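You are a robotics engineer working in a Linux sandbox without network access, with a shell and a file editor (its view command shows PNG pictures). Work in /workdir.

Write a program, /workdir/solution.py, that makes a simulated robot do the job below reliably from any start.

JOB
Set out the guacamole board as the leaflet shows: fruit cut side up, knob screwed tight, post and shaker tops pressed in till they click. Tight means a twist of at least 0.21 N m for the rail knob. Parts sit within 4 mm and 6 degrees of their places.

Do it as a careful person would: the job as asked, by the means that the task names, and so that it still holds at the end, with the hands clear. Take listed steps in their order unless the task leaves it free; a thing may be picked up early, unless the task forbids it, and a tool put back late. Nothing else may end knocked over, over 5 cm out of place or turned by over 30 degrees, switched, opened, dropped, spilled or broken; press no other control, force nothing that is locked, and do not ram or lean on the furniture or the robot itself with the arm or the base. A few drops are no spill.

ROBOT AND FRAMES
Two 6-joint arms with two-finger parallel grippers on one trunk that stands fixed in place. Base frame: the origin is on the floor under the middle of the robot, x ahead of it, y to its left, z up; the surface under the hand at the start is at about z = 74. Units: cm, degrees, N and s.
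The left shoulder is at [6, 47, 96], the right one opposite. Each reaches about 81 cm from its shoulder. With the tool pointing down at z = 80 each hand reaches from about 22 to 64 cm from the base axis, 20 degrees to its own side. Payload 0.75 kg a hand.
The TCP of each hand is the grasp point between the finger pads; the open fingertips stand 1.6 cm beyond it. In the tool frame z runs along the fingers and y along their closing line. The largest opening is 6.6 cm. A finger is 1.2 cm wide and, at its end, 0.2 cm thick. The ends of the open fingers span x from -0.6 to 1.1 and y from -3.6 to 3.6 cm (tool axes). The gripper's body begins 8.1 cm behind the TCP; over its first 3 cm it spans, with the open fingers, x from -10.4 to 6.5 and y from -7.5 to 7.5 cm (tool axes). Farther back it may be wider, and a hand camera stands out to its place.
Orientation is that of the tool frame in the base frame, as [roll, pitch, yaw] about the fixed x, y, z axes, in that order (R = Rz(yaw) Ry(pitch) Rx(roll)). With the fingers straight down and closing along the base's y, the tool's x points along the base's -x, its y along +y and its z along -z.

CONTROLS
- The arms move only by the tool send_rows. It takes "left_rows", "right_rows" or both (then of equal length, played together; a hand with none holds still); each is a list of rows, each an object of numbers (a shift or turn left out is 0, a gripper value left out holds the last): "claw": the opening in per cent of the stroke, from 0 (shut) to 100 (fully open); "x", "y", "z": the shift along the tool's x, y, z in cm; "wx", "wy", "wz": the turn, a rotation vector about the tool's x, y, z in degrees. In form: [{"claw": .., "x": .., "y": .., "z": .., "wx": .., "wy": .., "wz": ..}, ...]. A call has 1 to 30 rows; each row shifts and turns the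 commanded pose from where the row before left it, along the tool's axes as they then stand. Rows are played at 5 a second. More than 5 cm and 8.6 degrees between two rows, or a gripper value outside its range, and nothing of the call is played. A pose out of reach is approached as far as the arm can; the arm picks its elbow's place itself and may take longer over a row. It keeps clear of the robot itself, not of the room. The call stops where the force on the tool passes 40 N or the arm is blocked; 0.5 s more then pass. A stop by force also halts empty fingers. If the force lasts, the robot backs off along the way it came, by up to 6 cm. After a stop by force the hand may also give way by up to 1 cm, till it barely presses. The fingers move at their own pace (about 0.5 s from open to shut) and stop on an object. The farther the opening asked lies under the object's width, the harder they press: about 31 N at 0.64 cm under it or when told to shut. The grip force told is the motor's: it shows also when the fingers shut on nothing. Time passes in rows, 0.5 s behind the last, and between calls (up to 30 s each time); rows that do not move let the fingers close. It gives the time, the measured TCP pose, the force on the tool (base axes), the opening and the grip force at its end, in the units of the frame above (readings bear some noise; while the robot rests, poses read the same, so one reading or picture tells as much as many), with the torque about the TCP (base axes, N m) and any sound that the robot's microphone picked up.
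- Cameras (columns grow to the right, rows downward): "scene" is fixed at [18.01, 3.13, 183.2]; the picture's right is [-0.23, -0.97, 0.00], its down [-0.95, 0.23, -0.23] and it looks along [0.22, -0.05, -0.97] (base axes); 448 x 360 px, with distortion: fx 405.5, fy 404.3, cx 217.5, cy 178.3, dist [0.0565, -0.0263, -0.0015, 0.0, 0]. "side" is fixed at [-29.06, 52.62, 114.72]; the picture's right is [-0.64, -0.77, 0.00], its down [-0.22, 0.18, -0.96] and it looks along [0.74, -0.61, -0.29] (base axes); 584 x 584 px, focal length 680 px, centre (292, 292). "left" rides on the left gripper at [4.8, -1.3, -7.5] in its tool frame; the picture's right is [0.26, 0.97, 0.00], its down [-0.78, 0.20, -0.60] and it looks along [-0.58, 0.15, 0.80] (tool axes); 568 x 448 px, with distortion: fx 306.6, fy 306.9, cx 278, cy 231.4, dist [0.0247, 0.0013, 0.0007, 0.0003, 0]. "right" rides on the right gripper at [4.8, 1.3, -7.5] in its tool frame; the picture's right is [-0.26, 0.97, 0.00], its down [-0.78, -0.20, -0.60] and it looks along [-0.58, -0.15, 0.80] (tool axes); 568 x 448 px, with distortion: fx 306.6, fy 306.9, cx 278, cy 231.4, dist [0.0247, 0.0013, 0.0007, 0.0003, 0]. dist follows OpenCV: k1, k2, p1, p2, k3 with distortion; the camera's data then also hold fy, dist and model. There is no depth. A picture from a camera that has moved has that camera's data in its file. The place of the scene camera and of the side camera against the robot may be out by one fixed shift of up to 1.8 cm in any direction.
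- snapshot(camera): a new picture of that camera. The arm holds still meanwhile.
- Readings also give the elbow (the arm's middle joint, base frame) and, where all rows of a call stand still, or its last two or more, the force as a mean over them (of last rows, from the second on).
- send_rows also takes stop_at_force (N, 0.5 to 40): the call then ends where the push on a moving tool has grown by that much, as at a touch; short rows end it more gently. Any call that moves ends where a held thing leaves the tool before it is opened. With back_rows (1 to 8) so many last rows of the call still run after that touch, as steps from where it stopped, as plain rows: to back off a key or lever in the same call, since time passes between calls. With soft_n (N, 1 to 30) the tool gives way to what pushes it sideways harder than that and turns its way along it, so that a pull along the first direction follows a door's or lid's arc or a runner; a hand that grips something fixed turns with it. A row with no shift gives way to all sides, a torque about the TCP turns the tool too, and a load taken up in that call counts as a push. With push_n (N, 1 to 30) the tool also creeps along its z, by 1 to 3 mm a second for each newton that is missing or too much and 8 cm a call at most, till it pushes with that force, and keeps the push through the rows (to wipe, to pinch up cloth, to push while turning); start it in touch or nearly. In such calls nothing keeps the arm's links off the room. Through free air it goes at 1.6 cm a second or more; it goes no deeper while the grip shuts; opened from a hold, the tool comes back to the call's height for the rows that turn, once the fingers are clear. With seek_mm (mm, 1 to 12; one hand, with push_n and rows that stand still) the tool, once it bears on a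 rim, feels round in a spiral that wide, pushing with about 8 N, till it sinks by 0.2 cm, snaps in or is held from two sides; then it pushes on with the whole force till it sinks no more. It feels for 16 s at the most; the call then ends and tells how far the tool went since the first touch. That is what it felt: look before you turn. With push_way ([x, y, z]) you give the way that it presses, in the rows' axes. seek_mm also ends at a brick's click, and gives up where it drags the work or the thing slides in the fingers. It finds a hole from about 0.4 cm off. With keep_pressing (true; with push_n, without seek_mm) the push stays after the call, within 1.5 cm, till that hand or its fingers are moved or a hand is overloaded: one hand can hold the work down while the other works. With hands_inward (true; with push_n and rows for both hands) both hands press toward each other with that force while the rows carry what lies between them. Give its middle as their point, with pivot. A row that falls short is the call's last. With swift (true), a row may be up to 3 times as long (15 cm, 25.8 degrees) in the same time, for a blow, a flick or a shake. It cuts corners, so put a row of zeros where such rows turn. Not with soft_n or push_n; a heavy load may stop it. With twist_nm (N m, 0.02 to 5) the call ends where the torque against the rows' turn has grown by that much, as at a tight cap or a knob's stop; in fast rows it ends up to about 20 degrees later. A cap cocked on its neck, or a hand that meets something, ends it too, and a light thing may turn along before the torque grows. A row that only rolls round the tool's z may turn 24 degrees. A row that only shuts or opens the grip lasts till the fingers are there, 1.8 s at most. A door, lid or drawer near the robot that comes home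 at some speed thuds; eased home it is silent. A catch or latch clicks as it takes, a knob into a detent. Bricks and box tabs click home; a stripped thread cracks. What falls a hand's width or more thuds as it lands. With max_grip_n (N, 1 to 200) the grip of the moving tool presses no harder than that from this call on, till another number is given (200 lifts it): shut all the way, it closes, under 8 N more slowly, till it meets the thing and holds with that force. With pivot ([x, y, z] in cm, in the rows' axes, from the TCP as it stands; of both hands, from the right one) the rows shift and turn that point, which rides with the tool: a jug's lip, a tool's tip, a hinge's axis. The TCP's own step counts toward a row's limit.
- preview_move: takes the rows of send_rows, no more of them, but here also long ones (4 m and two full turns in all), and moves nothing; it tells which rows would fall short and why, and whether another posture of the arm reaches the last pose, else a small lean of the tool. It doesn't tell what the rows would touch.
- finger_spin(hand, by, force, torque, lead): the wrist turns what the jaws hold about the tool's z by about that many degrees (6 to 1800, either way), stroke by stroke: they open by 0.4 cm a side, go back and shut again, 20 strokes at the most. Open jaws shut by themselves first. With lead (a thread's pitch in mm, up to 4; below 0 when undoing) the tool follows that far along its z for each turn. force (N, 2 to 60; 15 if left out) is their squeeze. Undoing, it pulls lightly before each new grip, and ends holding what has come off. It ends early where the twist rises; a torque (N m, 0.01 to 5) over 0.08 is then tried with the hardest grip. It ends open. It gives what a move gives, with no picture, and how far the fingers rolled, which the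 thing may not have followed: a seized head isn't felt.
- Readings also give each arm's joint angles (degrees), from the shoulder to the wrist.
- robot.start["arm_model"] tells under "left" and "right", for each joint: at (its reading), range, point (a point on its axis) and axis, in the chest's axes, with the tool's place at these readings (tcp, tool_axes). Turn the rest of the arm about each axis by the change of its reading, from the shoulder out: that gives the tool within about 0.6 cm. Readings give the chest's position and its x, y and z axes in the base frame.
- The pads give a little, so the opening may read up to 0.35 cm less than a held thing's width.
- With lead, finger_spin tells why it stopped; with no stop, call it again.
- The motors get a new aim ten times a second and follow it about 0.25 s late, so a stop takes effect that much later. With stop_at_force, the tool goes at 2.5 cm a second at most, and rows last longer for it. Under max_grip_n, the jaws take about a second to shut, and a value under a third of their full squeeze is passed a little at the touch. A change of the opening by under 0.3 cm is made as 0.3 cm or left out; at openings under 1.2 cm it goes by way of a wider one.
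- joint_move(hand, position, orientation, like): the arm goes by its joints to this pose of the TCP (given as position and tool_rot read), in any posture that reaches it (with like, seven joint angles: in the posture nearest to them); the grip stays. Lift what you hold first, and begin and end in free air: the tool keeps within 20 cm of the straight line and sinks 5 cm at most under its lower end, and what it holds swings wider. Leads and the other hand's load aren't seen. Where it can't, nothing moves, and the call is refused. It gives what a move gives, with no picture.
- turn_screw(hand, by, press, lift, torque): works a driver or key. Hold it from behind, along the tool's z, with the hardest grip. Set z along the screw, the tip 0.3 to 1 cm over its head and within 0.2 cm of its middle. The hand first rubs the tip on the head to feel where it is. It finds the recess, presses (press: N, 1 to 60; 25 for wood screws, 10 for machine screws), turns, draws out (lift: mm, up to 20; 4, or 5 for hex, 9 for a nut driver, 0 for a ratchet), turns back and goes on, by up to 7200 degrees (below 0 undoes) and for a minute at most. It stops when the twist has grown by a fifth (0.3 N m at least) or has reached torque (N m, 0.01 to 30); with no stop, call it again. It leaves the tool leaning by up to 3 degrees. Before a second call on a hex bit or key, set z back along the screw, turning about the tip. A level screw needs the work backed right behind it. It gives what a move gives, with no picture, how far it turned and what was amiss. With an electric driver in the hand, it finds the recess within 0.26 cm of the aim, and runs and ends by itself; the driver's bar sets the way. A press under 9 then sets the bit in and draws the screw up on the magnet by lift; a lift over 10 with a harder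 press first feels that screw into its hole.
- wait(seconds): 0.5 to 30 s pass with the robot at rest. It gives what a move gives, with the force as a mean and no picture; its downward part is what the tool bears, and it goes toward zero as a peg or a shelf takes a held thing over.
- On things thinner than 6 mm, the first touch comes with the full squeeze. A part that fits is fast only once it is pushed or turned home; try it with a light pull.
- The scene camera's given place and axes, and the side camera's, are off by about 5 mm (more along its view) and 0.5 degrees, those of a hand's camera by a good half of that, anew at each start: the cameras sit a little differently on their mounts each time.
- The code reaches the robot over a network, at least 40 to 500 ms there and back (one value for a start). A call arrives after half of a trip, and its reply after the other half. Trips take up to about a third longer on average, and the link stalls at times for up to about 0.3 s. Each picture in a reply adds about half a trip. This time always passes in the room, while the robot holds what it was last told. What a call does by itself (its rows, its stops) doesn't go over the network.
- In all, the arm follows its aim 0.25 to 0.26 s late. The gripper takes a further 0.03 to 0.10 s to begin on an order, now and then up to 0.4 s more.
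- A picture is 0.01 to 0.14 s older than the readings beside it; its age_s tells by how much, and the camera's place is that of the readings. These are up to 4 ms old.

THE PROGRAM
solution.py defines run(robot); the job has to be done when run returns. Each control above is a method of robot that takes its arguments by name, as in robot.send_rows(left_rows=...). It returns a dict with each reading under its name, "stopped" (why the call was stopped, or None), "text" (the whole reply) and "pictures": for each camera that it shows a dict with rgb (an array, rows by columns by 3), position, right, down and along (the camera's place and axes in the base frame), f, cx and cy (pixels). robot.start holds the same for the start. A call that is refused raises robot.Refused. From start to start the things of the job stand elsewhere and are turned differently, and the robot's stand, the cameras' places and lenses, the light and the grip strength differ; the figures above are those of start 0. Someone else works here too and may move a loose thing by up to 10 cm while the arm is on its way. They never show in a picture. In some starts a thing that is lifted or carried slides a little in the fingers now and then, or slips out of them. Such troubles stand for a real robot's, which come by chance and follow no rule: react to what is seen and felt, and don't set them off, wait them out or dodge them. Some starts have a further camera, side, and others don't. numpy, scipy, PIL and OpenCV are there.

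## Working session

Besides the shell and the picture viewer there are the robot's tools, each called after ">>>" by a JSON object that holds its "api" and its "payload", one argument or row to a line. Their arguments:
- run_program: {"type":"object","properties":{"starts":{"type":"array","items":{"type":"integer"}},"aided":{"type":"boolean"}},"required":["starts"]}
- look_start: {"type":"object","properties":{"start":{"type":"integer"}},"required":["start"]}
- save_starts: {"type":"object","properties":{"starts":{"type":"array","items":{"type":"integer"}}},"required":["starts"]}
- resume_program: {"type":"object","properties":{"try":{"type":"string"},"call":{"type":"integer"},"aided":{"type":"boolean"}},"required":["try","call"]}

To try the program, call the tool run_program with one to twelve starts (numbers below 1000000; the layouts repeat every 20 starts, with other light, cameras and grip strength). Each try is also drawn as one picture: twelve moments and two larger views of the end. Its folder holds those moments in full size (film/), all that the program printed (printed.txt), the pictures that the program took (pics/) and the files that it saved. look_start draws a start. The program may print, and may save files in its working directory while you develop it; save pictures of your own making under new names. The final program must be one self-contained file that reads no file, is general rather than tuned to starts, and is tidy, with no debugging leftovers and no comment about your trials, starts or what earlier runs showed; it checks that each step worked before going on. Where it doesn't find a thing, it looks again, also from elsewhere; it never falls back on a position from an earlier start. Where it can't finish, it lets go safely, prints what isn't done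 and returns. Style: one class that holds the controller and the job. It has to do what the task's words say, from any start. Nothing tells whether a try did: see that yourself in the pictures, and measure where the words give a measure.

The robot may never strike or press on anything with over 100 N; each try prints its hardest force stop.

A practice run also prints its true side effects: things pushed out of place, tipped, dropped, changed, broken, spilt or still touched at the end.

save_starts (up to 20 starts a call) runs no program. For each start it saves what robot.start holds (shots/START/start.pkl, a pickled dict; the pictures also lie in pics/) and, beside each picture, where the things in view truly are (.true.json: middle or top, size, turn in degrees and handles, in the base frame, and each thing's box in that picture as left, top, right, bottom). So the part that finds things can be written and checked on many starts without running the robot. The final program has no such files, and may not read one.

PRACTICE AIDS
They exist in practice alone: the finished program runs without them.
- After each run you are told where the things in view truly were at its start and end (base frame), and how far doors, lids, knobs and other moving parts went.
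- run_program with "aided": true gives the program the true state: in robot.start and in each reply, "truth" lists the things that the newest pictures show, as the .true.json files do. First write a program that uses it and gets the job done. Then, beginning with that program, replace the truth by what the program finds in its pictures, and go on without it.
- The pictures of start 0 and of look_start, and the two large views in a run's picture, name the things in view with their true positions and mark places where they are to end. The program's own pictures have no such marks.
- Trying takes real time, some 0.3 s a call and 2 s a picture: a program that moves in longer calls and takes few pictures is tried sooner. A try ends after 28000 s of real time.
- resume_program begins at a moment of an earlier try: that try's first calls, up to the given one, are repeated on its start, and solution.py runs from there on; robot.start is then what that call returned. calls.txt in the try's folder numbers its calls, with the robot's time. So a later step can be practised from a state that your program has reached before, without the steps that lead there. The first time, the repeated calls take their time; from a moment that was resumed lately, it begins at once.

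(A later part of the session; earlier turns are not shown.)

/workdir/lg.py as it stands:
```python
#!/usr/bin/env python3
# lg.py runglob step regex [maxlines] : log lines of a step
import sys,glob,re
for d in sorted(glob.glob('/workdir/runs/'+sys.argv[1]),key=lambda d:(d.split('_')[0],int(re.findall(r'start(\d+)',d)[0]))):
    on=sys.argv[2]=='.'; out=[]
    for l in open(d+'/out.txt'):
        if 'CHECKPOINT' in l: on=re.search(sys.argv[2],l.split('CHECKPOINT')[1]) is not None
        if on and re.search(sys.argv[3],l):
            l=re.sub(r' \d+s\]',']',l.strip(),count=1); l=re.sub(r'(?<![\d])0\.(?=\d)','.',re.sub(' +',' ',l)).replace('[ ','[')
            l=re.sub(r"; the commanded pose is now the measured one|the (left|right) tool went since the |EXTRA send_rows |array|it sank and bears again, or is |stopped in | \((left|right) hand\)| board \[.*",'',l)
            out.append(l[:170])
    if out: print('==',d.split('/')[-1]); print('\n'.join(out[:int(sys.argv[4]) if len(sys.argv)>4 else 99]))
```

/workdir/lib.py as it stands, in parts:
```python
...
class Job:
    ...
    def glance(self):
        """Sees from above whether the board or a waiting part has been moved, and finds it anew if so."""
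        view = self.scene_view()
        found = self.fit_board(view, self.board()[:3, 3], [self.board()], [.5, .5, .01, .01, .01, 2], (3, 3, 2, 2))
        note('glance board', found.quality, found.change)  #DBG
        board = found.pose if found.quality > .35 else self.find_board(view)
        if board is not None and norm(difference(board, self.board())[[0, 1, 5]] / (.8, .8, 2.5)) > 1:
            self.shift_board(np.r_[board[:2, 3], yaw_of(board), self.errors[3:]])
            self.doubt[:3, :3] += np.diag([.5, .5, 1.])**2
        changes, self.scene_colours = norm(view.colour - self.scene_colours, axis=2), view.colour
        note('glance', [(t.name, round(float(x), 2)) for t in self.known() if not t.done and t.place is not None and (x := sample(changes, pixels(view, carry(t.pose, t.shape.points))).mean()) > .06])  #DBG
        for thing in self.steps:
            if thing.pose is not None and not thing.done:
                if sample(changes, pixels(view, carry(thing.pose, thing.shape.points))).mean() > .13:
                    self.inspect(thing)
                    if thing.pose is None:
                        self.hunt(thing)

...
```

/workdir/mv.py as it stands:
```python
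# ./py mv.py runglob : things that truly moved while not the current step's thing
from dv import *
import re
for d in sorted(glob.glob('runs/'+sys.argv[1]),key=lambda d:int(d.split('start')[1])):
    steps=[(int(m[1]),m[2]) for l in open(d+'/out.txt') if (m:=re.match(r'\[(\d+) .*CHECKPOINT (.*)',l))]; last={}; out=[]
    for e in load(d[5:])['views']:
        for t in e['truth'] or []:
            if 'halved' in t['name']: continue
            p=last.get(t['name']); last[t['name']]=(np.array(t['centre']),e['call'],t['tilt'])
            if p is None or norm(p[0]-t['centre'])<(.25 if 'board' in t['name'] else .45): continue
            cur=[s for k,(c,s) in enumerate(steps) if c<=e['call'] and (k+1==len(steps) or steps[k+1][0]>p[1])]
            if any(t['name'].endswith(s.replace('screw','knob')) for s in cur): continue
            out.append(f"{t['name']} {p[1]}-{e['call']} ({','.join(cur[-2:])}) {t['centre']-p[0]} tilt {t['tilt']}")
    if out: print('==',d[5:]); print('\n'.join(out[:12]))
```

```bash
cd /workdir && for s in 2 6 12; do ./lg.py "018_start$s" 'mortar|pestle|pot|top|lime|avo' 'LEG|entered|EXTRA|seen \[|SET' 62 | sed 's/^\[[0-9]*\] //; s/ (\[.*//; s/True lean//; s/held from two sides/H/; s/SET [a-z ]* True True/SET/' | awk '{printf "%s%s", (/^LEG|^==/?"\n":" | "), substr($0,1,62)}' | sed -E 's/(entered) \[([^ ]+ [^ ]+ [^ ]+)[^]]*\]/\1 \2/g; s/entered/E/g; s/first touch/ft/g' | cut -c1-330; done
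```

```text
== 018_start2
LEG mortar left  29.02 [.5 1.17] | E .02 -.26 1.19 | {'ft': [-.1, .08, -.82], 'row 2': 'H'} | seen [-.34 .49 .39 1.87 2.56 4.26] | E -.05 -.11 1.04 | {'ft': [-.04, -.04, -.84], 'row 2': 'H'} | seen [.05 -.05 .05 -.03 1.31 2.15] | SET [.03 -.1 -.04 0. -0. 2.15]
LEG pestle right  15.00 [.15 1.15] | E -.09 .06 .73 | {'ft': [.01, .01, -.02]} | seen [-.01 .03 .1 -.72 .11 -.81] | SET [-.04 -0. .09 -0. 0. -.74]
LEG salt pot right  10.00 [.06 .25] | E -.07 -.03 .48 | seen [-.19 -.19 .2 -1.09 1.93 .28] | SET [-.04 -.07 .09 0. -0. -.09]
LEG pepper pot right  5.00 [.04 .19] | E -.1 -.03 .81 | {'ft': [-.02, .06, -.02]} | seen [-.14 -.03 .18 -.9 1.14 -1.49] | SET [-.02 .05 .11 -0. 0. -1.66]
LEG shaker top right  5.00 [.05 .19] | E -.3 -.3 .39 | {'ft': [-.03, .09, -.08], 'heard': 'snap', 'row 2': ' | seen [-.1 -.03 .03 -1.71 -.71 .4 ] | SET [-0. -.05 -.08 -0. 0. 1.23]
LEG shaker top right  5.00 [.05 .14] | E -.13 -.08 .13 | seen [-.09 -.08 .09 -1.24 1.91 -.45] | {'heard': 'snap'} | SET [-.02 -.02 -.07 -0. 0. .15]
LEG lime right  10.00 [.38 .73] | E .11 -.04 .08 | seen [.01 -.01 .14 -.36 2.68 -1.22] | SET [.29 .02 -.13 -0. 0. -1.57]
LEG lime right  10.00 [.2 .69] | E -.05 -.05 .05 | seen [-.18 -.17 .15 -1.02 4.18 -.12] | SET [.05 -.09 -.09 -0. -0. .22]
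LEG avocado left  -15.00 [1.17 2.4 ] | E .07 -.05 -.02 | seen [.34 -.14 -.05 -4.72 -1.5 -1.54] | SET [.26 -.05 -.2 -4.05 -1.7 .5 ]
LEG avocado left  .00 [.16 2.42] | E .23 -.2 .09 | seen [.22 -.17 -.12 -1.15 .03 -1.99] | SET [.23 .02 -.29 0. 0. .14]
LEG pepper pot right  5.00 [1.47 2.23] | E .16 .14 1.49 | {'ft': [-.38, -.27, -.86], 'row 2': 'H'} | seen [-.23 -.09 1.34 3.38 -3.84 -12.63] | E 1.02 .42 2.96 | {'ft': [-.24, -.32, -.28], 'heard': 'pop'} | seen [.76 .01 2.76 .66 -.08 -13.18] | E .7 .43 2.81 | {'ft': [-.1, -.19, -.01], 'heard': 'snap', 'row 2': ' | seen [.69 .38 
LEG pepper pot right  -5.00 [1.67 2.51]

== 018_start6
LEG mortar left  24.21 [.44 1.63] | E .06 .21 .29 | seen [-.04 .22 .04 .94 -.19 -.22] | SET [-.04 .1 -.01 0. -0. -.22]
LEG pestle right  15.00 [.13 .87] | E .23 .31 1.05 | {'ft': [.22, .09, -.15]} | seen [.17 .3 1.16 .26 2.86 1.12] | E -.3 -.03 .03 | seen [-.06 .02 .04 -.51 .55 .66] | SET [.02 -0. .09 -0. 0. .82]
LEG salt pot right  5.00 [.17 .22] | E -.08 -.05 .46 | seen [-.06 -.03 .08 -1.59 .1 -.1 ] | SET [-.03 -.08 .07 -0. -0. -.16]
LEG pepper pot right  5.00 [.03 .15] | E -.09 -.07 .51 | seen [-.07 -.04 .04 -1.09 1.22 -.6 ] | SET [-0. 0. -.08 -0. 0. -.65]
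LEG shaker top right  5.00 [.04 .14] | E -.13 -.04 .12 | seen [-.1 -.06 .1 -1.33 1.73 -.31] | {'heard': 'snap'} | SET [.04 -.06 -.16 -0. 0. -.23]
LEG shaker top right  .00 [.01 .13] | E -.16 -.1 .15 | seen [-.06 -.07 .04 -1.35 .27 1.66] | {'heard': 'snap'} | SET [.03 -.01 -.15 0. 0. 2.59]
LEG lime right  15.00 [.54 .2 ] | E -.17 -0. .07 | seen [-.22 .1 .13 .98 2.15 -.24] | SET [-.01 .13 -.02 0. -0. -.35]
LEG lime right  -5.00 [.02 1.03]
LEG lime right  -5.00 [.04 1.03] | E -.14 -.1 -.25 | seen [-.12 -.05 -.33 -.52 1.08 -1.33] | SET [.06 -.15 -.22 0. 0. -1.33]
LEG avocado left  15.00 [.41 2.86] | E .02 .04 -.11 | seen [-.15 -.09 -.16 -1.83 -.49 .4 ] | SET [-.06 -.03 -.49 0. -0. -.23]
LEG avocado left  5.00 [.55 2.53] | E -.01 .02 -.08 | seen [-.2 -.03 .08 -.96 2.68 -1.48] | SET [0. -.02 -.18 0. -0. 2.61]

== 018_start12
LEG mortar left  24.21 [.65 .94] | E .57 .14 .98 | {'ft': [.01, -.11, .03]} | seen [.56 -.05 .97 -.32 .19 -1.87] | E .59 .11 .96 | {'ft': [-.57, .54, -.2]} | seen [.15 -.15 .86 -1.89 .6 1.24] | E .55 .21 1.02 | {'ft': [-.19, .43, -.32]} | seen [-.07 .85 1.03 .3 -.3 -4.43] | E .4 .14 1.01 | {'ft': [-.34, .29, -1.2], 'row 2': 'H'}
LEG pestle right  5.00 [.03 .4 ] | E .07 .09 .73 | {'ft': [.02, -.04, -.65], 'row 2': 'H'} | seen [-.08 .03 .08 .04 1.34 -.16] | SET [-.01 .01 .07 0. -0. -.25]
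LEG salt pot right  5.00 [.03 .09] | E -.01 -.08 .48 | seen [-.05 -.08 .09 -.96 .37 .35] | SET [-.02 -.06 .03 -0. -0. .42]
LEG pepper pot right  .00 [.01 .09] | E -0. -.06 .62 | seen [-.14 -.1 .07 -1.8 1.67 .6 ] | SET [-.02 -.02 -.03 -0. 0. .63]
LEG shaker top right  .00 [.02 .06] | E -.07 -.01 .23 | seen [-.03 .02 .15 .14 1.21 1.27] | {'heard': 'snap'} | SET [-.01 -.05 -.13 -.83 1.28 2.11]
LEG shaker top right  .00 [.02 .06] | E -.1 -.09 .24 | seen [-.1 -.07 .12 -.54 .46 1.81] | {'heard': 'snap'} | SET [0. -.03 -.11 0. 0. 2.24]
LEG lime right  .00 [.1 .65] | E .12 .12 -.08 | seen [-.03 -0. -.14 -.5 -1.17 .07] | SET [-.14 -0. -.07 0. 0. .07]
LEG lime right  -5.00 [.03 .95] | E -.07 .01 -.04 | seen [-.05 -.13 -.03 -1.26 1.01 -.21] | SET [.13 -.3 .22 0. 0. -.21]
LEG avocado left  .00 [1.34 .48] | E .26 -.5 1.07 | seen [.34 -.66 1.07 -.79 1.39 .04] | E .24 -.61 .92 | seen [.44 -.85 .97 -2.7 -.71 .26] | E -.03 -.65 .85 | seen [.11 -.83 .77 .24 .71 .28] | E -.11 -.55 .55 | seen [.06 -.9 .06 -13.13 -.86 1.16]
LEG avocado left  -10.00 [1.8 .97] | E .01 -.12 .06 | seen [-.21 -.57 -.01 -10.35 3.59 .72] | E -.06 .11 .02 | seen [-.15 -.22 -.17 -7.97 -2.2 .16] | E -.05 -.16 -.2 | seen [-.16 -.82 .14 -11.79 1.8 3.59] | E .02 -.24 .33
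```

```bash
cd /workdir && ./lg.py '018_start[26]' 'review' 'REVIEW|TRUTH' 19 | cut -c1-110; ./lg.py '018_start*' . 'glance' 8 | sed 's/^\[[0-9]*\] //' | tr '\n' ' ' | sed 's/glance \[\]//g; s/==/\n/g; s/glance board//g' | cut -c1-300; ./lg.py '018_start6' . 'glance' 80 | tail -30 | tr '\n' ' ' | sed 's/glance \[\]//g; s/glance board//g'; ./py mv.py '018_start*' | grep -v -E 'post|pot'
```

```text
== 018_start2
[413] REVIEW rail True [.02 .02 -.03 0. 0. -.04]
[413] TRUTH cup rail [7.8 -.15 2.85] foot 2.25 yaw .00 tilt 0
[413] REVIEW mortar True [-.03 -.05 -.02 -0. -0. -117.85]
[413] TRUTH stone mortar [-4.2 -.02 1.85] foot -1.05 yaw 118.00 tilt 0
[413] REVIEW pestle True [.02 .02 -.01 0. 0. 38.65]
[413] TRUTH stone pestle [1.58 -6.43 2.45] foot -1.05 yaw 39.00 tilt 0
[413] REVIEW salt pot True [-.03 -.08 -.04 0. 0. 39.88]
[413] TRUTH salt pot [-2.3 -10.06 1.05] foot -1.05 yaw -4.00 tilt 0
[417] REVIEW pepper pot False [-.05 -.07 .95 0. 0. 47.34]
[417] TRUTH pepper pot [-2.39 -15.06 1.05] foot -1.05 yaw 267.00 tilt 0
[417] REVIEW shaker top True [-.02 -.07 -.03 0. 0. 21.91]
[417] REVIEW shaker top True [-.03 -.04 -.05 0. 0. 49.13]
[417] REVIEW lime True [.19 -.01 -.02 0. 0. 58.38]
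[417] TRUTH halved lime [-8.07 -8.74 .35] foot -1.05 yaw -50.00 tilt 0
[417] REVIEW lime True [-.02 -.14 -.02 0. 0. 10.08]
[417] TRUTH halved lime [-8.29 -14.94 .35] foot -1.05 yaw 10.00 tilt 0
[417] REVIEW avocado True [.14 -.01 .07 0. 0. .09]
[417] TRUTH halved avocado [-.48 11.11 .45] foot -1.25 yaw 179.00 tilt 4
[417] REVIEW avocado True [.11 .04 .03 0. 0. -2.13]
== 018_start6
[429] REVIEW rail True [.03 -.07 -.03 0. 0. .18]
[429] TRUTH cup rail [7.8 -.02 2.85] foot 2.25 yaw .00 tilt 0
[429] REVIEW mortar True [-.02 .07 .03 -0. -0. -120.22]
[429] TRUTH stone mortar [-4.3 .12 1.85] foot -1.05 yaw 239.00 tilt 0
[429] REVIEW pestle True [.1 -.04 0. 0. 0. 10.96]
[429] TRUTH stone pestle [1.72 -6.35 2.45] foot -1.05 yaw 134.00 tilt 0
[429] REVIEW salt pot True [-.01 -.12 -0. 0. 0. 99.91]
[429] TRUTH salt pot [-2.18 -10.04 1.05] foot -1.05 yaw 102.00 tilt 0
[429] REVIEW pepper pot True [.01 -.07 0. 0. 0. 38.51]
[429] TRUTH pepper pot [-2.12 -15.05 1.05] foot -1.05 yaw 205.00 tilt 0
[429] REVIEW shaker top True [.01 -.1 -.02 0. 0. 10.57]
[429] REVIEW shaker top True [.01 -.08 -.01 0. 0. 50.66]
[429] REVIEW lime True [-.02 .02 .07 0. 0. 88.96]
[429] TRUTH halved lime [-8.25 -8.77 .35] foot -1.05 yaw 126.00 tilt 0
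[429] REVIEW lime True [.06 -.26 .08 0. 0. 138.89]
[429] TRUTH halved lime [-8.13 -15.08 .35] foot -1.25 yaw 138.00 tilt 4
[429] REVIEW avocado True [-.14 .06 .08 0. 0. .78]
[429] TRUTH halved avocado [-1.08 11.33 .35] foot -1.05 yaw 181.00 tilt 0
[429] REVIEW avocado True [-.11 -.01 .12 0. 0. .54]

 018_start0  .86 [0. .01 0. -0. 0. .01]   .86 [-.07 -.04 0. -0. 0. -.21]   .83 [-.06 -.04 0. -0. 0. -.27]  
 018_start1  .87 [0. 0. 0. 0. 0. -.01]   .87 [.02 -.13 0. 0. 0. -.05]   .85 [.06 -.08 0. 0. 0. -.16]  
 018_start2  .85 [-0. -0. 0. 0. 0. .01]   .85 [-.02 -.11 0. 0. 0. -.02]   .81 [-.03 -.12 0. -0. 0. -.01]   .81 [-.06 -.11 0. 0. 0. -0. ] glance [('knob', .26)] 
 018_start4  .85 [0. 0. -0. 0. 0. -.03]   .84 [.01 -.02 -0. 0. 0. -.16]   .79 [0. -.03 0. 0. 0. -.16]  
 018_start5  .86 [0. 0. 0. -0. 0. .01]   .86 [-.02 -.02 0. -0. 0. -.07]   .83 [-.08 -.02 -0. 0. -0. -.19]  
 018_start6  .82 [0. -0. 0. 0. 0. 0.]   .83 [-.15 -.04 0. 0. -0. -.09]   .80 [-.13 -.04 -0. 0. -0. -.16]   .80 [-.14 -.06 -0. 0. -0. -.17] glance [('knob', .42)] 
 018_start8  .87 [-0. 0. 0. 0. 0. .02]   .87 [-.21 .1 0. 0. 0. -.06]   .84 [-.13 .14 0. 0. 0. -.03]  
 018_start10  .85 [.01 0. 0. -0. 0. -.02]   .85 [-0. -.06 0. -0. 0. -.05]   .83 [-.01 -.07 -0. 0. 0. -.03]  
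 018_start12  .85 [0. 0. 0. -0. 0. -.01]   .86 [-.06 -.03 0. -0. 0. -.12]   .76 [-.2 -.08 -0. 0. -0. -.29]   .73 [-.19 -.11 -0. 0. -0. -.22]  
 018_start14  .88 [-0. 0. -0. 0. 0. -0.]   .88 [-.1 -.09 -0. 0. 0. -.1 ]   .87 [-.04 -.06 -0. -0. -0. .01]  
[37]  .82 [0. -0. 0. 0. 0. 0.] [37]  [77]  .83 [-.15 -.04 0. 0. -0. -.09] [77]  [108]  .80 [-.13 -.04 -0. 0. -0. -.16] [108]  [156]  .80 [-.14 -.06 -0. 0. -0. -.17] [156] glance [('knob', .42)] [185]  .78 [-.13 -.06 -0. 0. -0. -.19] [185]  [220]  .78 [-.11 -.04 -0. 0. -0. -.15] [220]  [239]  .77 [-.1 -.07 -0. 0. -0. -.18] [239] glance [('pepper pot', .06)] [262]  .76 [-.06 -.05 -0. 0. -0. -.08] [262]  [283]  .76 [-.06 -.08 -0. 0. 0. -.11] [283]  [305]  .75 [-.06 -.07 -0. -0. -0. -.17] [305]  [329]  .75 [-.05 -.08 -0. 0. 0. -.12] [329]  [367]  .77 [-.05 -.09 -0. -0. -0. -.28] [367]  [388]  .78 [-.08 -.1 -0. -0. -0. -.29] [388]  [432]  .78 [-.07 -.14 -0. 0. -0. -.22] [432]  [480]  .76 [-.06 -.16 -0. 0. -0. -.19] [480]  == 018_start12
guacamole board 111-113 (rail) [-0.4 -0.3  0. ] tilt 0
cup rail 472-476 (avocado) [-0.7 -0.3 -0.1] tilt 39
== 018_start14
```

```bash
cd /workdir && wc -l src/*.py && cat src/h_job.py
```

```text
  136 src/a_geo.py
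  243 src/b_shape.py
  139 src/c_vis.py
  392 src/d_ctl.py
   98 src/dev.py
  289 src/e_see.py
   87 src/f_plan.py
  137 src/g_hand.py
  202 src/h_job.py
 1723 total
    # ------------------------------------------------------------ the job

    def sits(self, thing, aside=.35, above=.35, degrees=5):
        """Whether a thing is known to be in its place, within some limits."""
        if thing.pose is None:
            return False
        pose = inv(self.board() @ thing.place) @ thing.pose
        turn = abs(wrap(yaw_of(pose), thing.shape.period)) if thing.shape.period else 0
        return norm(pose[:2, 3]) < aside and pose[2, 3] < above and max(tilt_of(pose), turn) < degrees

    def inspect(self, thing):
        """Measures a thing from two sides; if it is gone, it counts as lost."""
        if not self.refind(thing, self.look_round(thing, middle_of(thing.shape, thing.pose), 45, 20, 2)):
            thing.bad_sightings.append(thing.pose[:3, 3])
            self.lose(thing)

    def carry_leg(self, thing, leg):
        """Takes a thing to its place or to a stopover. True if it is seen to stand there."""
        arm, seated = leg.arm, self.sits(thing)
        self.pick(thing, leg)
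        if not leg.final:
            self.set_down(arm, leg.target)
        elif seated or any(self.seat(arm, leg.target) for _ in range(4)):
            if thing is self.catch or (thing is self.rail and norm(arm.grip[:3, 3]) < 3):
                self.press_home(arm)
            if thing is self.catch and not thing.clicked:
                thing.bad_grips.append(self.tool(arm))
            self.let_go(arm)
        else:
            raise InterruptedError(f'the {thing.name} did not go in')
        seen = self.refind(thing, [self.look(arm)])
        note('  SET', thing.name, leg.final, seen, difference(inv(self.board()) @ thing.pose, leg.target)); note_truth(self, thing)  #DBG
        return seen and (self.sits(thing) or not leg.final)

    def back_out(self, arm):
        """Gets a hand clear after a mishap. What it holds goes back where it came from, or else straight down."""
        for _ in range(3):
            with suppress(InterruptedError):
                self.move(arm, shifted(self.tool(arm), 3 * UP), pace=2)
                if arm.held:
                    self.set_down(arm, arm.origin)
                return
        if arm.held:
            gap = -self.intrusion(self.relief(arm.held), arm.held.pose[None], arm.held.shape.points)[0, 0]
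            self.move(arm, shifted(self.tool(arm), -gap * UP), pace=1)
            self.let_go(arm)

    def bring(self, thing):
        """Brings a thing to its place, with new grips and new looks as needed. True once it is seen to sit there."""
        for _ in range(9):
            if thing.pose is None and not self.hunt(thing):
                return False
            if self.sits(thing) and (thing.clicked or thing is not self.catch):
                return True
            if thing.shape is MORTAR:
                self.find_feet(thing)
            if thing.pose is None:
                continue
            note_truth(self, thing); note('   believed', (inv(self.board()) @ thing.pose)[:3, 3], yaw_of(inv(self.board()) @ thing.pose), tilt_of(thing.pose))  #DBG
            leg = self.plan(thing)
            if leg is None:
                return False
            note('LEG', thing.name, leg.arm.side, leg.final, 'lean', np.degrees(np.arcsin(-leg.grasp[2, 0])), np.array(leg.costs))  #DBG
            planned = thing.pose @ leg.grasp
            try:
                if self.carry_leg(thing, leg):
                    continue
            except InterruptedError as trouble:
                print(f'Trying again: {trouble}.')
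                note('TROUBLE', trouble)  #DBG
                thing.bad_grips.append(self.board() @ leg.target @ leg.grasp if leg.arm.held else planned)
                self.back_out(leg.arm)
            if thing.pose is not None:
                self.inspect(thing)
        return False

    def stroke_for(self, knob):
        """The arm and the tool poses (in the knob's frame) of the longest easy clockwise turn about the knob."""
        grasps, relief, strokes = grasps_of(KNOB)[0], self.relief(knob, self.post), []
        for arm in self.arms:
            costs = self.grasp_costs(arm, knob, knob.pose, relief)
            worst = costs
            for count in range(1, 13):
                worst = np.maximum(worst, np.roll(costs, count, 1))
                hold, side = np.unravel_index(worst.argmin(), worst.shape)
                strokes.append((worst.min() + 30 / count, arm, grasps[hold, side], 10 * count))
        return min(strokes, key=lambda stroke: stroke[0])[1:]

    def screw(self, knob):
        """Runs the knob down with a light grip, and tightens it with a firm one. True once it holds against that."""
        def turned(angle):
            return self.board() @ level((RAIL_X, 0, height), -angle) @ grasp

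        def stroke(grip, step, limit):
            """One turn, and back with open fingers. True if the knob resisted with the limit's twist."""
            angles = np.linspace(0, sweep_angle, int(sweep_angle / step) + 2)[1:31]
            self.jaws(arm, 0, max_grip_n=grip)
            if self.width(arm) < 2.3:
                self.jaws(arm, 5)
                return False
            self.follow(arm, [shifted(turned(angle), -.4 * UP) for angle in angles], twist_nm=limit)
            resisted = 'torque' in str(self.stopped) or self.reading[arm.side + '_torque'][2] > limit
            reached = -yaw_of(self.tool(arm) @ inv(turned(0)))
            note('   turned', grip, resisted, reached, difference(turned(reached), self.tool(arm))[:3], self.width(arm), self.reading[arm.side + '_torque'], self.reading[arm.side + '_contact_force'])  #DBG
            if resisted and limit == TIGHT:
                self.press_home(arm)
            self.jaws(arm, 5)
            self.follow(arm, [turned(angle) for angle in np.linspace(reached, 0, 3 + int(abs(reached) / 7.5))[1:]])
            return resisted

        height, seat, knob.pose = knob.place[2, 3], RAIL_Z + RAIL.height, self.board() @ knob.place
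        arm, grasp, sweep_angle = self.stroke_for(knob)
        note('STROKE', arm.side, sweep_angle, 'lean', np.degrees(np.arcsin(-grasp[2, 0])))  #DBG
        self.park(self.arms[arm is self.left])
        self.travel(arm, shifted(turned(0), 3 * UP), 5)
        self.move(arm, turned(0), pace=1.5)
        firm, held_firm = False, 0
        for count in range(45):
            view = self.look(arm)
            found = self.measure(knob, [view], self.board() @ level((RAIL_X, 0, height)), [.05, .05, .3, 1, 1, 1],
                                 (9, 6, 4, 3, 2, 2))
            knob.pose = found.pose
            height = np.clip(knob.pose[2, 3] - TABLE - THICKNESS, seat, knob.place[2, 3] + .15)
            note('  knob', found.quality, (inv(self.board()) @ knob.pose)[:3, 3]); note_truth(self, knob); trace_things(self, view)  #DBG
            if held_firm == 2 or found.merit < .15:
                break
            resisted = stroke(200, 3, TIGHT) if firm else stroke(16, 7.5, SNUG)
            held_firm = held_firm + 1 if firm and resisted else 0
            firm = resisted or count > 30
        self.move(arm, shifted(self.tool(arm), 4.5 * UP), pace=2)
        self.inspect(self.rail)
        if self.rail.pose is not None: note('  RAIL', difference(inv(self.board()) @ self.rail.pose, self.rail.place)); note_truth(self, self.rail); note_truth(self, knob)  #DBG
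        return held_firm == 2 and height < seat + .45

    def do_step(self, thing):
        """One step of the leaflet. True if it is seen, heard or felt to be done."""
        self.catch = thing if thing.shape is TOP else self.post
        self.glance()
        if thing is not self.knob:
            return self.bring(thing)
        for _ in range(2):
            if not self.bring(thing):
                break
            checkpoint(self, 'screw')  #DBG
            if self.screw(thing):
                return True
            self.inspect(thing)
        return False

    def review(self):
        """Looks the board over from both sides; a part that no longer sits in its place counts as not done."""
        views = []
        for y in (11, 4, -4, -11):
            views += self.look_round(None, carry(self.board(), (0, y, 3)), 55, 27, 2)
        for thing in self.steps[1:]:
            if thing.done and thing.pose is not None:
                if not (self.refind(thing, [view for view in views if view.anchored]) and self.sits(thing)):
                    self.inspect(thing)
                if thing.pose is not None: note('REVIEW', thing.name, self.sits(thing), difference(inv(self.board()) @ thing.pose, thing.place)); note_truth(self, thing)  #DBG
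            thing.done = thing.done and self.sits(thing)
        self.knob.done = self.knob.done and self.post.clicked

    def work(self):
        """Goes through the steps that are left; those on the rail wait for the ones before them."""
        for number, thing in enumerate(self.steps):
            before = self.steps[:min(number, 3)] if number < 7 else [self.steps[number - 2]] if thing.shape is TOP else []
            if not thing.done and all(other.done for other in before):
                checkpoint(self, thing.name)  #DBG
                try:
                    thing.done = self.do_step(thing)
                except InterruptedError as trouble:
                    print(f'The {thing.name} has to wait: {trouble}.')
                    note('WAIT', trouble)  #DBG
                    for arm in self.arms:
                        self.back_out(arm)
                note('DONE', thing.name, thing.done)  #DBG

    def run(self):
        try:
            if self.scene_pose is None:  #DBG
                self.survey()  #DBG
            self.survey = lambda: 0  #DBG
            self.survey()
            for _ in range(3):
                self.work()
                checkpoint(self, 'review')  #DBG
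                self.review()
                if all(thing.done for thing in self.steps):
                    break
        except InterruptedError as trouble:
            print(f'Giving up: {trouble}.')
        for arm in self.arms:
            with suppress(InterruptedError):
                if arm.held:
                    self.back_out(arm)
                self.park(arm)
        left = [thing.name for thing in self.steps if not thing.done]
        print('Not done: ' + ', '.join(left) + '.' if left else 'The board is set out.')


def run(robot):
    Job(robot).run()
```

```bash
cd /workdir && cat src/g_hand.py
```

```text
    # ------------------------------------------------------------ picking and placing

    def swing(self, arm, start, goal, pace):
        """Poses from start to goal along which the joints turn evenly, while a held thing stays as level as it can."""
        first, last = joints_of(arm.side, start), joints_of(arm.side, goal)
        rough = [chain(arm.side, joints)[0] for joints in np.linspace(first, last, 5)]
        turns = np.r_[(last - first) / 1.5, [4 * norm(difference(*pair)[3:]) for pair in zip(rough, rough[1:])]]
        count = int(max(norm(goal[:3, 3] - start[:3, 3]) / pace, abs(turns).max() / 8)) + 2
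        speeds = np.minimum(1, np.minimum(np.arange(count) + 1, np.arange(count)[::-1] + 1) / 2)
        shares, paths = (np.cumsum(speeds) / speeds.sum())[:, None], []
        for righting, timing in product((1, .5, 0) if arm.held else (0,), (1, 2.5, .4)):
            path = []
            for share, joints in zip(shares, first + (last - first) * shares**np.r_[1, 1, 1, [timing] * 3]):
                pose = chain(arm.side, joints)[0]
                up = pose[:3, :3] @ unit((1 - share) * start[2, :3] + share * goal[2, :3])
                turn = righting * np.degrees(np.arccos(min(up[2], 1))) * unit(np.cross(up, UP))
                path.append(twist(np.r_[0, 0, 0, turn], carry(pose, -HAND * UP)) @ pose)
            paths.append(np.array(path))
            if self.leeway(arm, paths[-1]).min() > min(2, self.leeway(arm, start), self.leeway(arm, goal)) - 3:
                break
        return paths[-1]

    def travel(self, arm, goal, width=None):
        """Takes the hand up, over all that stands in the way, and down to the goal."""
        start, points, pace = self.tool(arm), hand_points(self.width(arm) if width is None else STROKE), 4.5
        if arm.held:
            points, pace = np.vstack([points, carry(arm.grip, arm.held.shape.points)]), 3
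        path = self.swing(arm, start, goal, pace)
        poses = np.array([start] + self.line(start, *path, pace=1.5))
        clear = (poses[:, 2, 3] + self.intrusion(self.relief(arm.held), poses, points)[:, -1]).max() + 1.3
        clear += 4 * arm.held.shape.mass if arm.held else 0
        path[:, 2, 3] = np.maximum(np.linspace(start[2, 3], goal[2, 3], len(path)), clear)
        rise = self.line(start, shifted(start, (clear - start[2, 3]) * UP), pace=pace) if clear > start[2, 3] else []
        fall = self.line(path[-1], goal, pace=pace) if clear > goal[2, 3] else []
        note(' travel', arm.side, goal[:3, 3], 'clear', clear, 'rows', len(rise), len(path), len(fall), 'leeway', self.leeway(arm, path).min())  #DBG
        if arm.held: note('   tilt on the way', max(tilt_of(p @ arm.grip) for p in path))  #DBG
        if not self.follow(arm, rise + list(path) + fall, width):
            raise InterruptedError('the arm was stopped on its way')

    def jaws(self, arm, width, **options):
        self.send(arm, [arm.command], [width], **options)

    def pick(self, thing, leg):
        """Grips a thing as planned, checking its place on the way down."""
        arm, planned = leg.arm, thing.pose
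        self.park(self.arms[arm is self.left])
        self.travel(arm, shifted(planned @ leg.grasp, 4.5 * UP), self.opening(leg.width))
        for above in (True, False):
            if not self.refind(thing, [self.look(arm)]):
                raise InterruptedError(f'the {thing.name} is not seen where it was')
            if norm(difference(thing.pose, planned) / (1, 1, 1, 15, 15, 15)) > 1.2:
                raise InterruptedError(f'the {thing.name} stands otherwise than planned')
            goal = thing.pose @ leg.grasp
            note('  pick miss', difference(goal, self.tool(arm)))  #DBG
            if above:
                self.move(arm, shifted(goal, 3 * UP), goal, pace=2)
            elif norm(difference(goal, self.tool(arm))[:3]) > .15:
                self.move(arm, self.steer(arm, FINGERTIP, carry(goal, FINGERTIP) - carry(self.tool(arm), FINGERTIP)))
        self.jaws(arm, 0, max_grip_n=HOLDS[thing.shape][0])
        note('  closed', self.width(arm), self.reading[arm.side + '_grip_force'], difference(goal, self.tool(arm)))  #DBG
        if not -.8 < self.width(arm) - leg.width < .6:
            self.jaws(arm, self.opening(leg.width))
            raise InterruptedError(f'the fingers missed the {thing.name}')
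        arm.held, arm.grip, arm.pinch = thing, inv(self.tool(arm)) @ thing.pose, leg.width
        arm.grip[1, 3] -= (arm.grip @ leg.grasp)[1, 3]
        arm.origin = inv(self.board()) @ thing.pose

    def let_go(self, arm):
        thing, arm.held = arm.held, None
        self.jaws(arm, self.opening(arm.pinch) - .3)
        self.move(arm, shifted(self.tool(arm), 4.5 * UP), pace=2)

    def line_up(self, arm, target, entry, within):
        """Brings the held thing over a target (in the board's frame), looking till it is there."""
        thing = arm.held
        above = shifted(self.board() @ target, (max(entry, .6) + .9) * UP) @ inv(arm.grip)
        if norm(difference(above, self.tool(arm))[:2]) > 2:
            self.travel(arm, above)
        for _ in range(4):
            self.look(arm)
            goal = shifted(self.board() @ target, (entry + .7) * UP)
            miss = difference(goal, thing.pose)
            miss[5] *= thing.shape.period > 0
            note('  line up', miss)  #DBG
            if abs(miss[:3]).max() > .5 or norm(miss[3:]) > 2:
                self.move(arm, twist(miss, thing.pose[:3, 3]) @ self.tool(arm), pace=1)
            if abs(miss[:3]).max() < .7 and norm(miss[3:]) < 3:
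                break
        self.settle(arm, arm.grip[:3, 3], goal[:3, 3] - .7 * UP, within)

    def feel_in(self, arm):
        down = -self.tool(arm)[2, :3]
        self.call('send_rows', **{arm.side + '_rows': [{'x': 0}] * 2}, push_n=9, seek_mm=4, push_way=down.tolist())
        self.rest(arm)
        self.check_hold(arm)
        self.doubt[:3, :3] += np.diag([.05, .05, .1])**2

    def press_home(self, arm):
        """Presses down ever harder till the catch is heard to take."""
        for force in (24, 30, 34):
            if not self.catch.clicked:
                self.press(arm, force)

    def seat(self, arm, target):
        """One try at getting the held thing into its place; if that fails, it is lifted off again."""
        thing = arm.held
        if thing.shape is CUP and self.rail.pose is not None:
            askew = wrap(yaw_of(inv(self.board()) @ self.rail.pose), RAIL.period)
            target = shifted(target, (-.7 * np.radians(askew) * target[1, 3], 0, 0))
        for entry in thing.entries:
            self.line_up(arm, target, entry, .08)
            foot, floor = arm.grip[:3, 3], (self.board() @ target)[:3, 3]
            self.lower(arm, foot, floor[2] + max(entry - .7, -.25))
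            note('  entered', difference(inv(self.board()) @ thing.pose, target))  #DBG
            stuck = thing.pose[2, 3] > floor[2] + max(entry - .35, .25)
            if stuck:
                break
        if stuck and thing.shape not in (CUP, LIME, AVOCADO):
            if entry == thing.entries[-1]:
                self.feel_in(arm)
        elif thing.pose[2, 3] < floor[2] + max(entry - .25, .6):
            if thing.pose[2, 3] > floor[2] + 1:
                self.move(arm, shifted(self.tool(arm), floor + .3 * UP - thing.pose[:3, 3]), pace=1)
            self.lower(arm, foot, floor[2] - .25)
        note('  down', difference(inv(self.board()) @ thing.pose, target))  #DBG
        self.look(arm)
        note('  seen', difference(inv(self.board()) @ thing.pose, target)); note_truth(self, thing)  #DBG
        if self.sits(thing, .5, np.clip(.6 * thing.entries[-1], .35, .55), 8):
            return True
        self.move(arm, shifted(self.tool(arm), (floor[2] + thing.entries[0] + 1 - thing.pose[2, 3]) * UP), pace=1)
        return False

    def set_down(self, arm, target):
        self.line_up(arm, target, .4, .15)
        self.lower(arm, arm.grip[:3, 3], (self.board() @ target)[2, 3] - .25)
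        self.let_go(arm)
```

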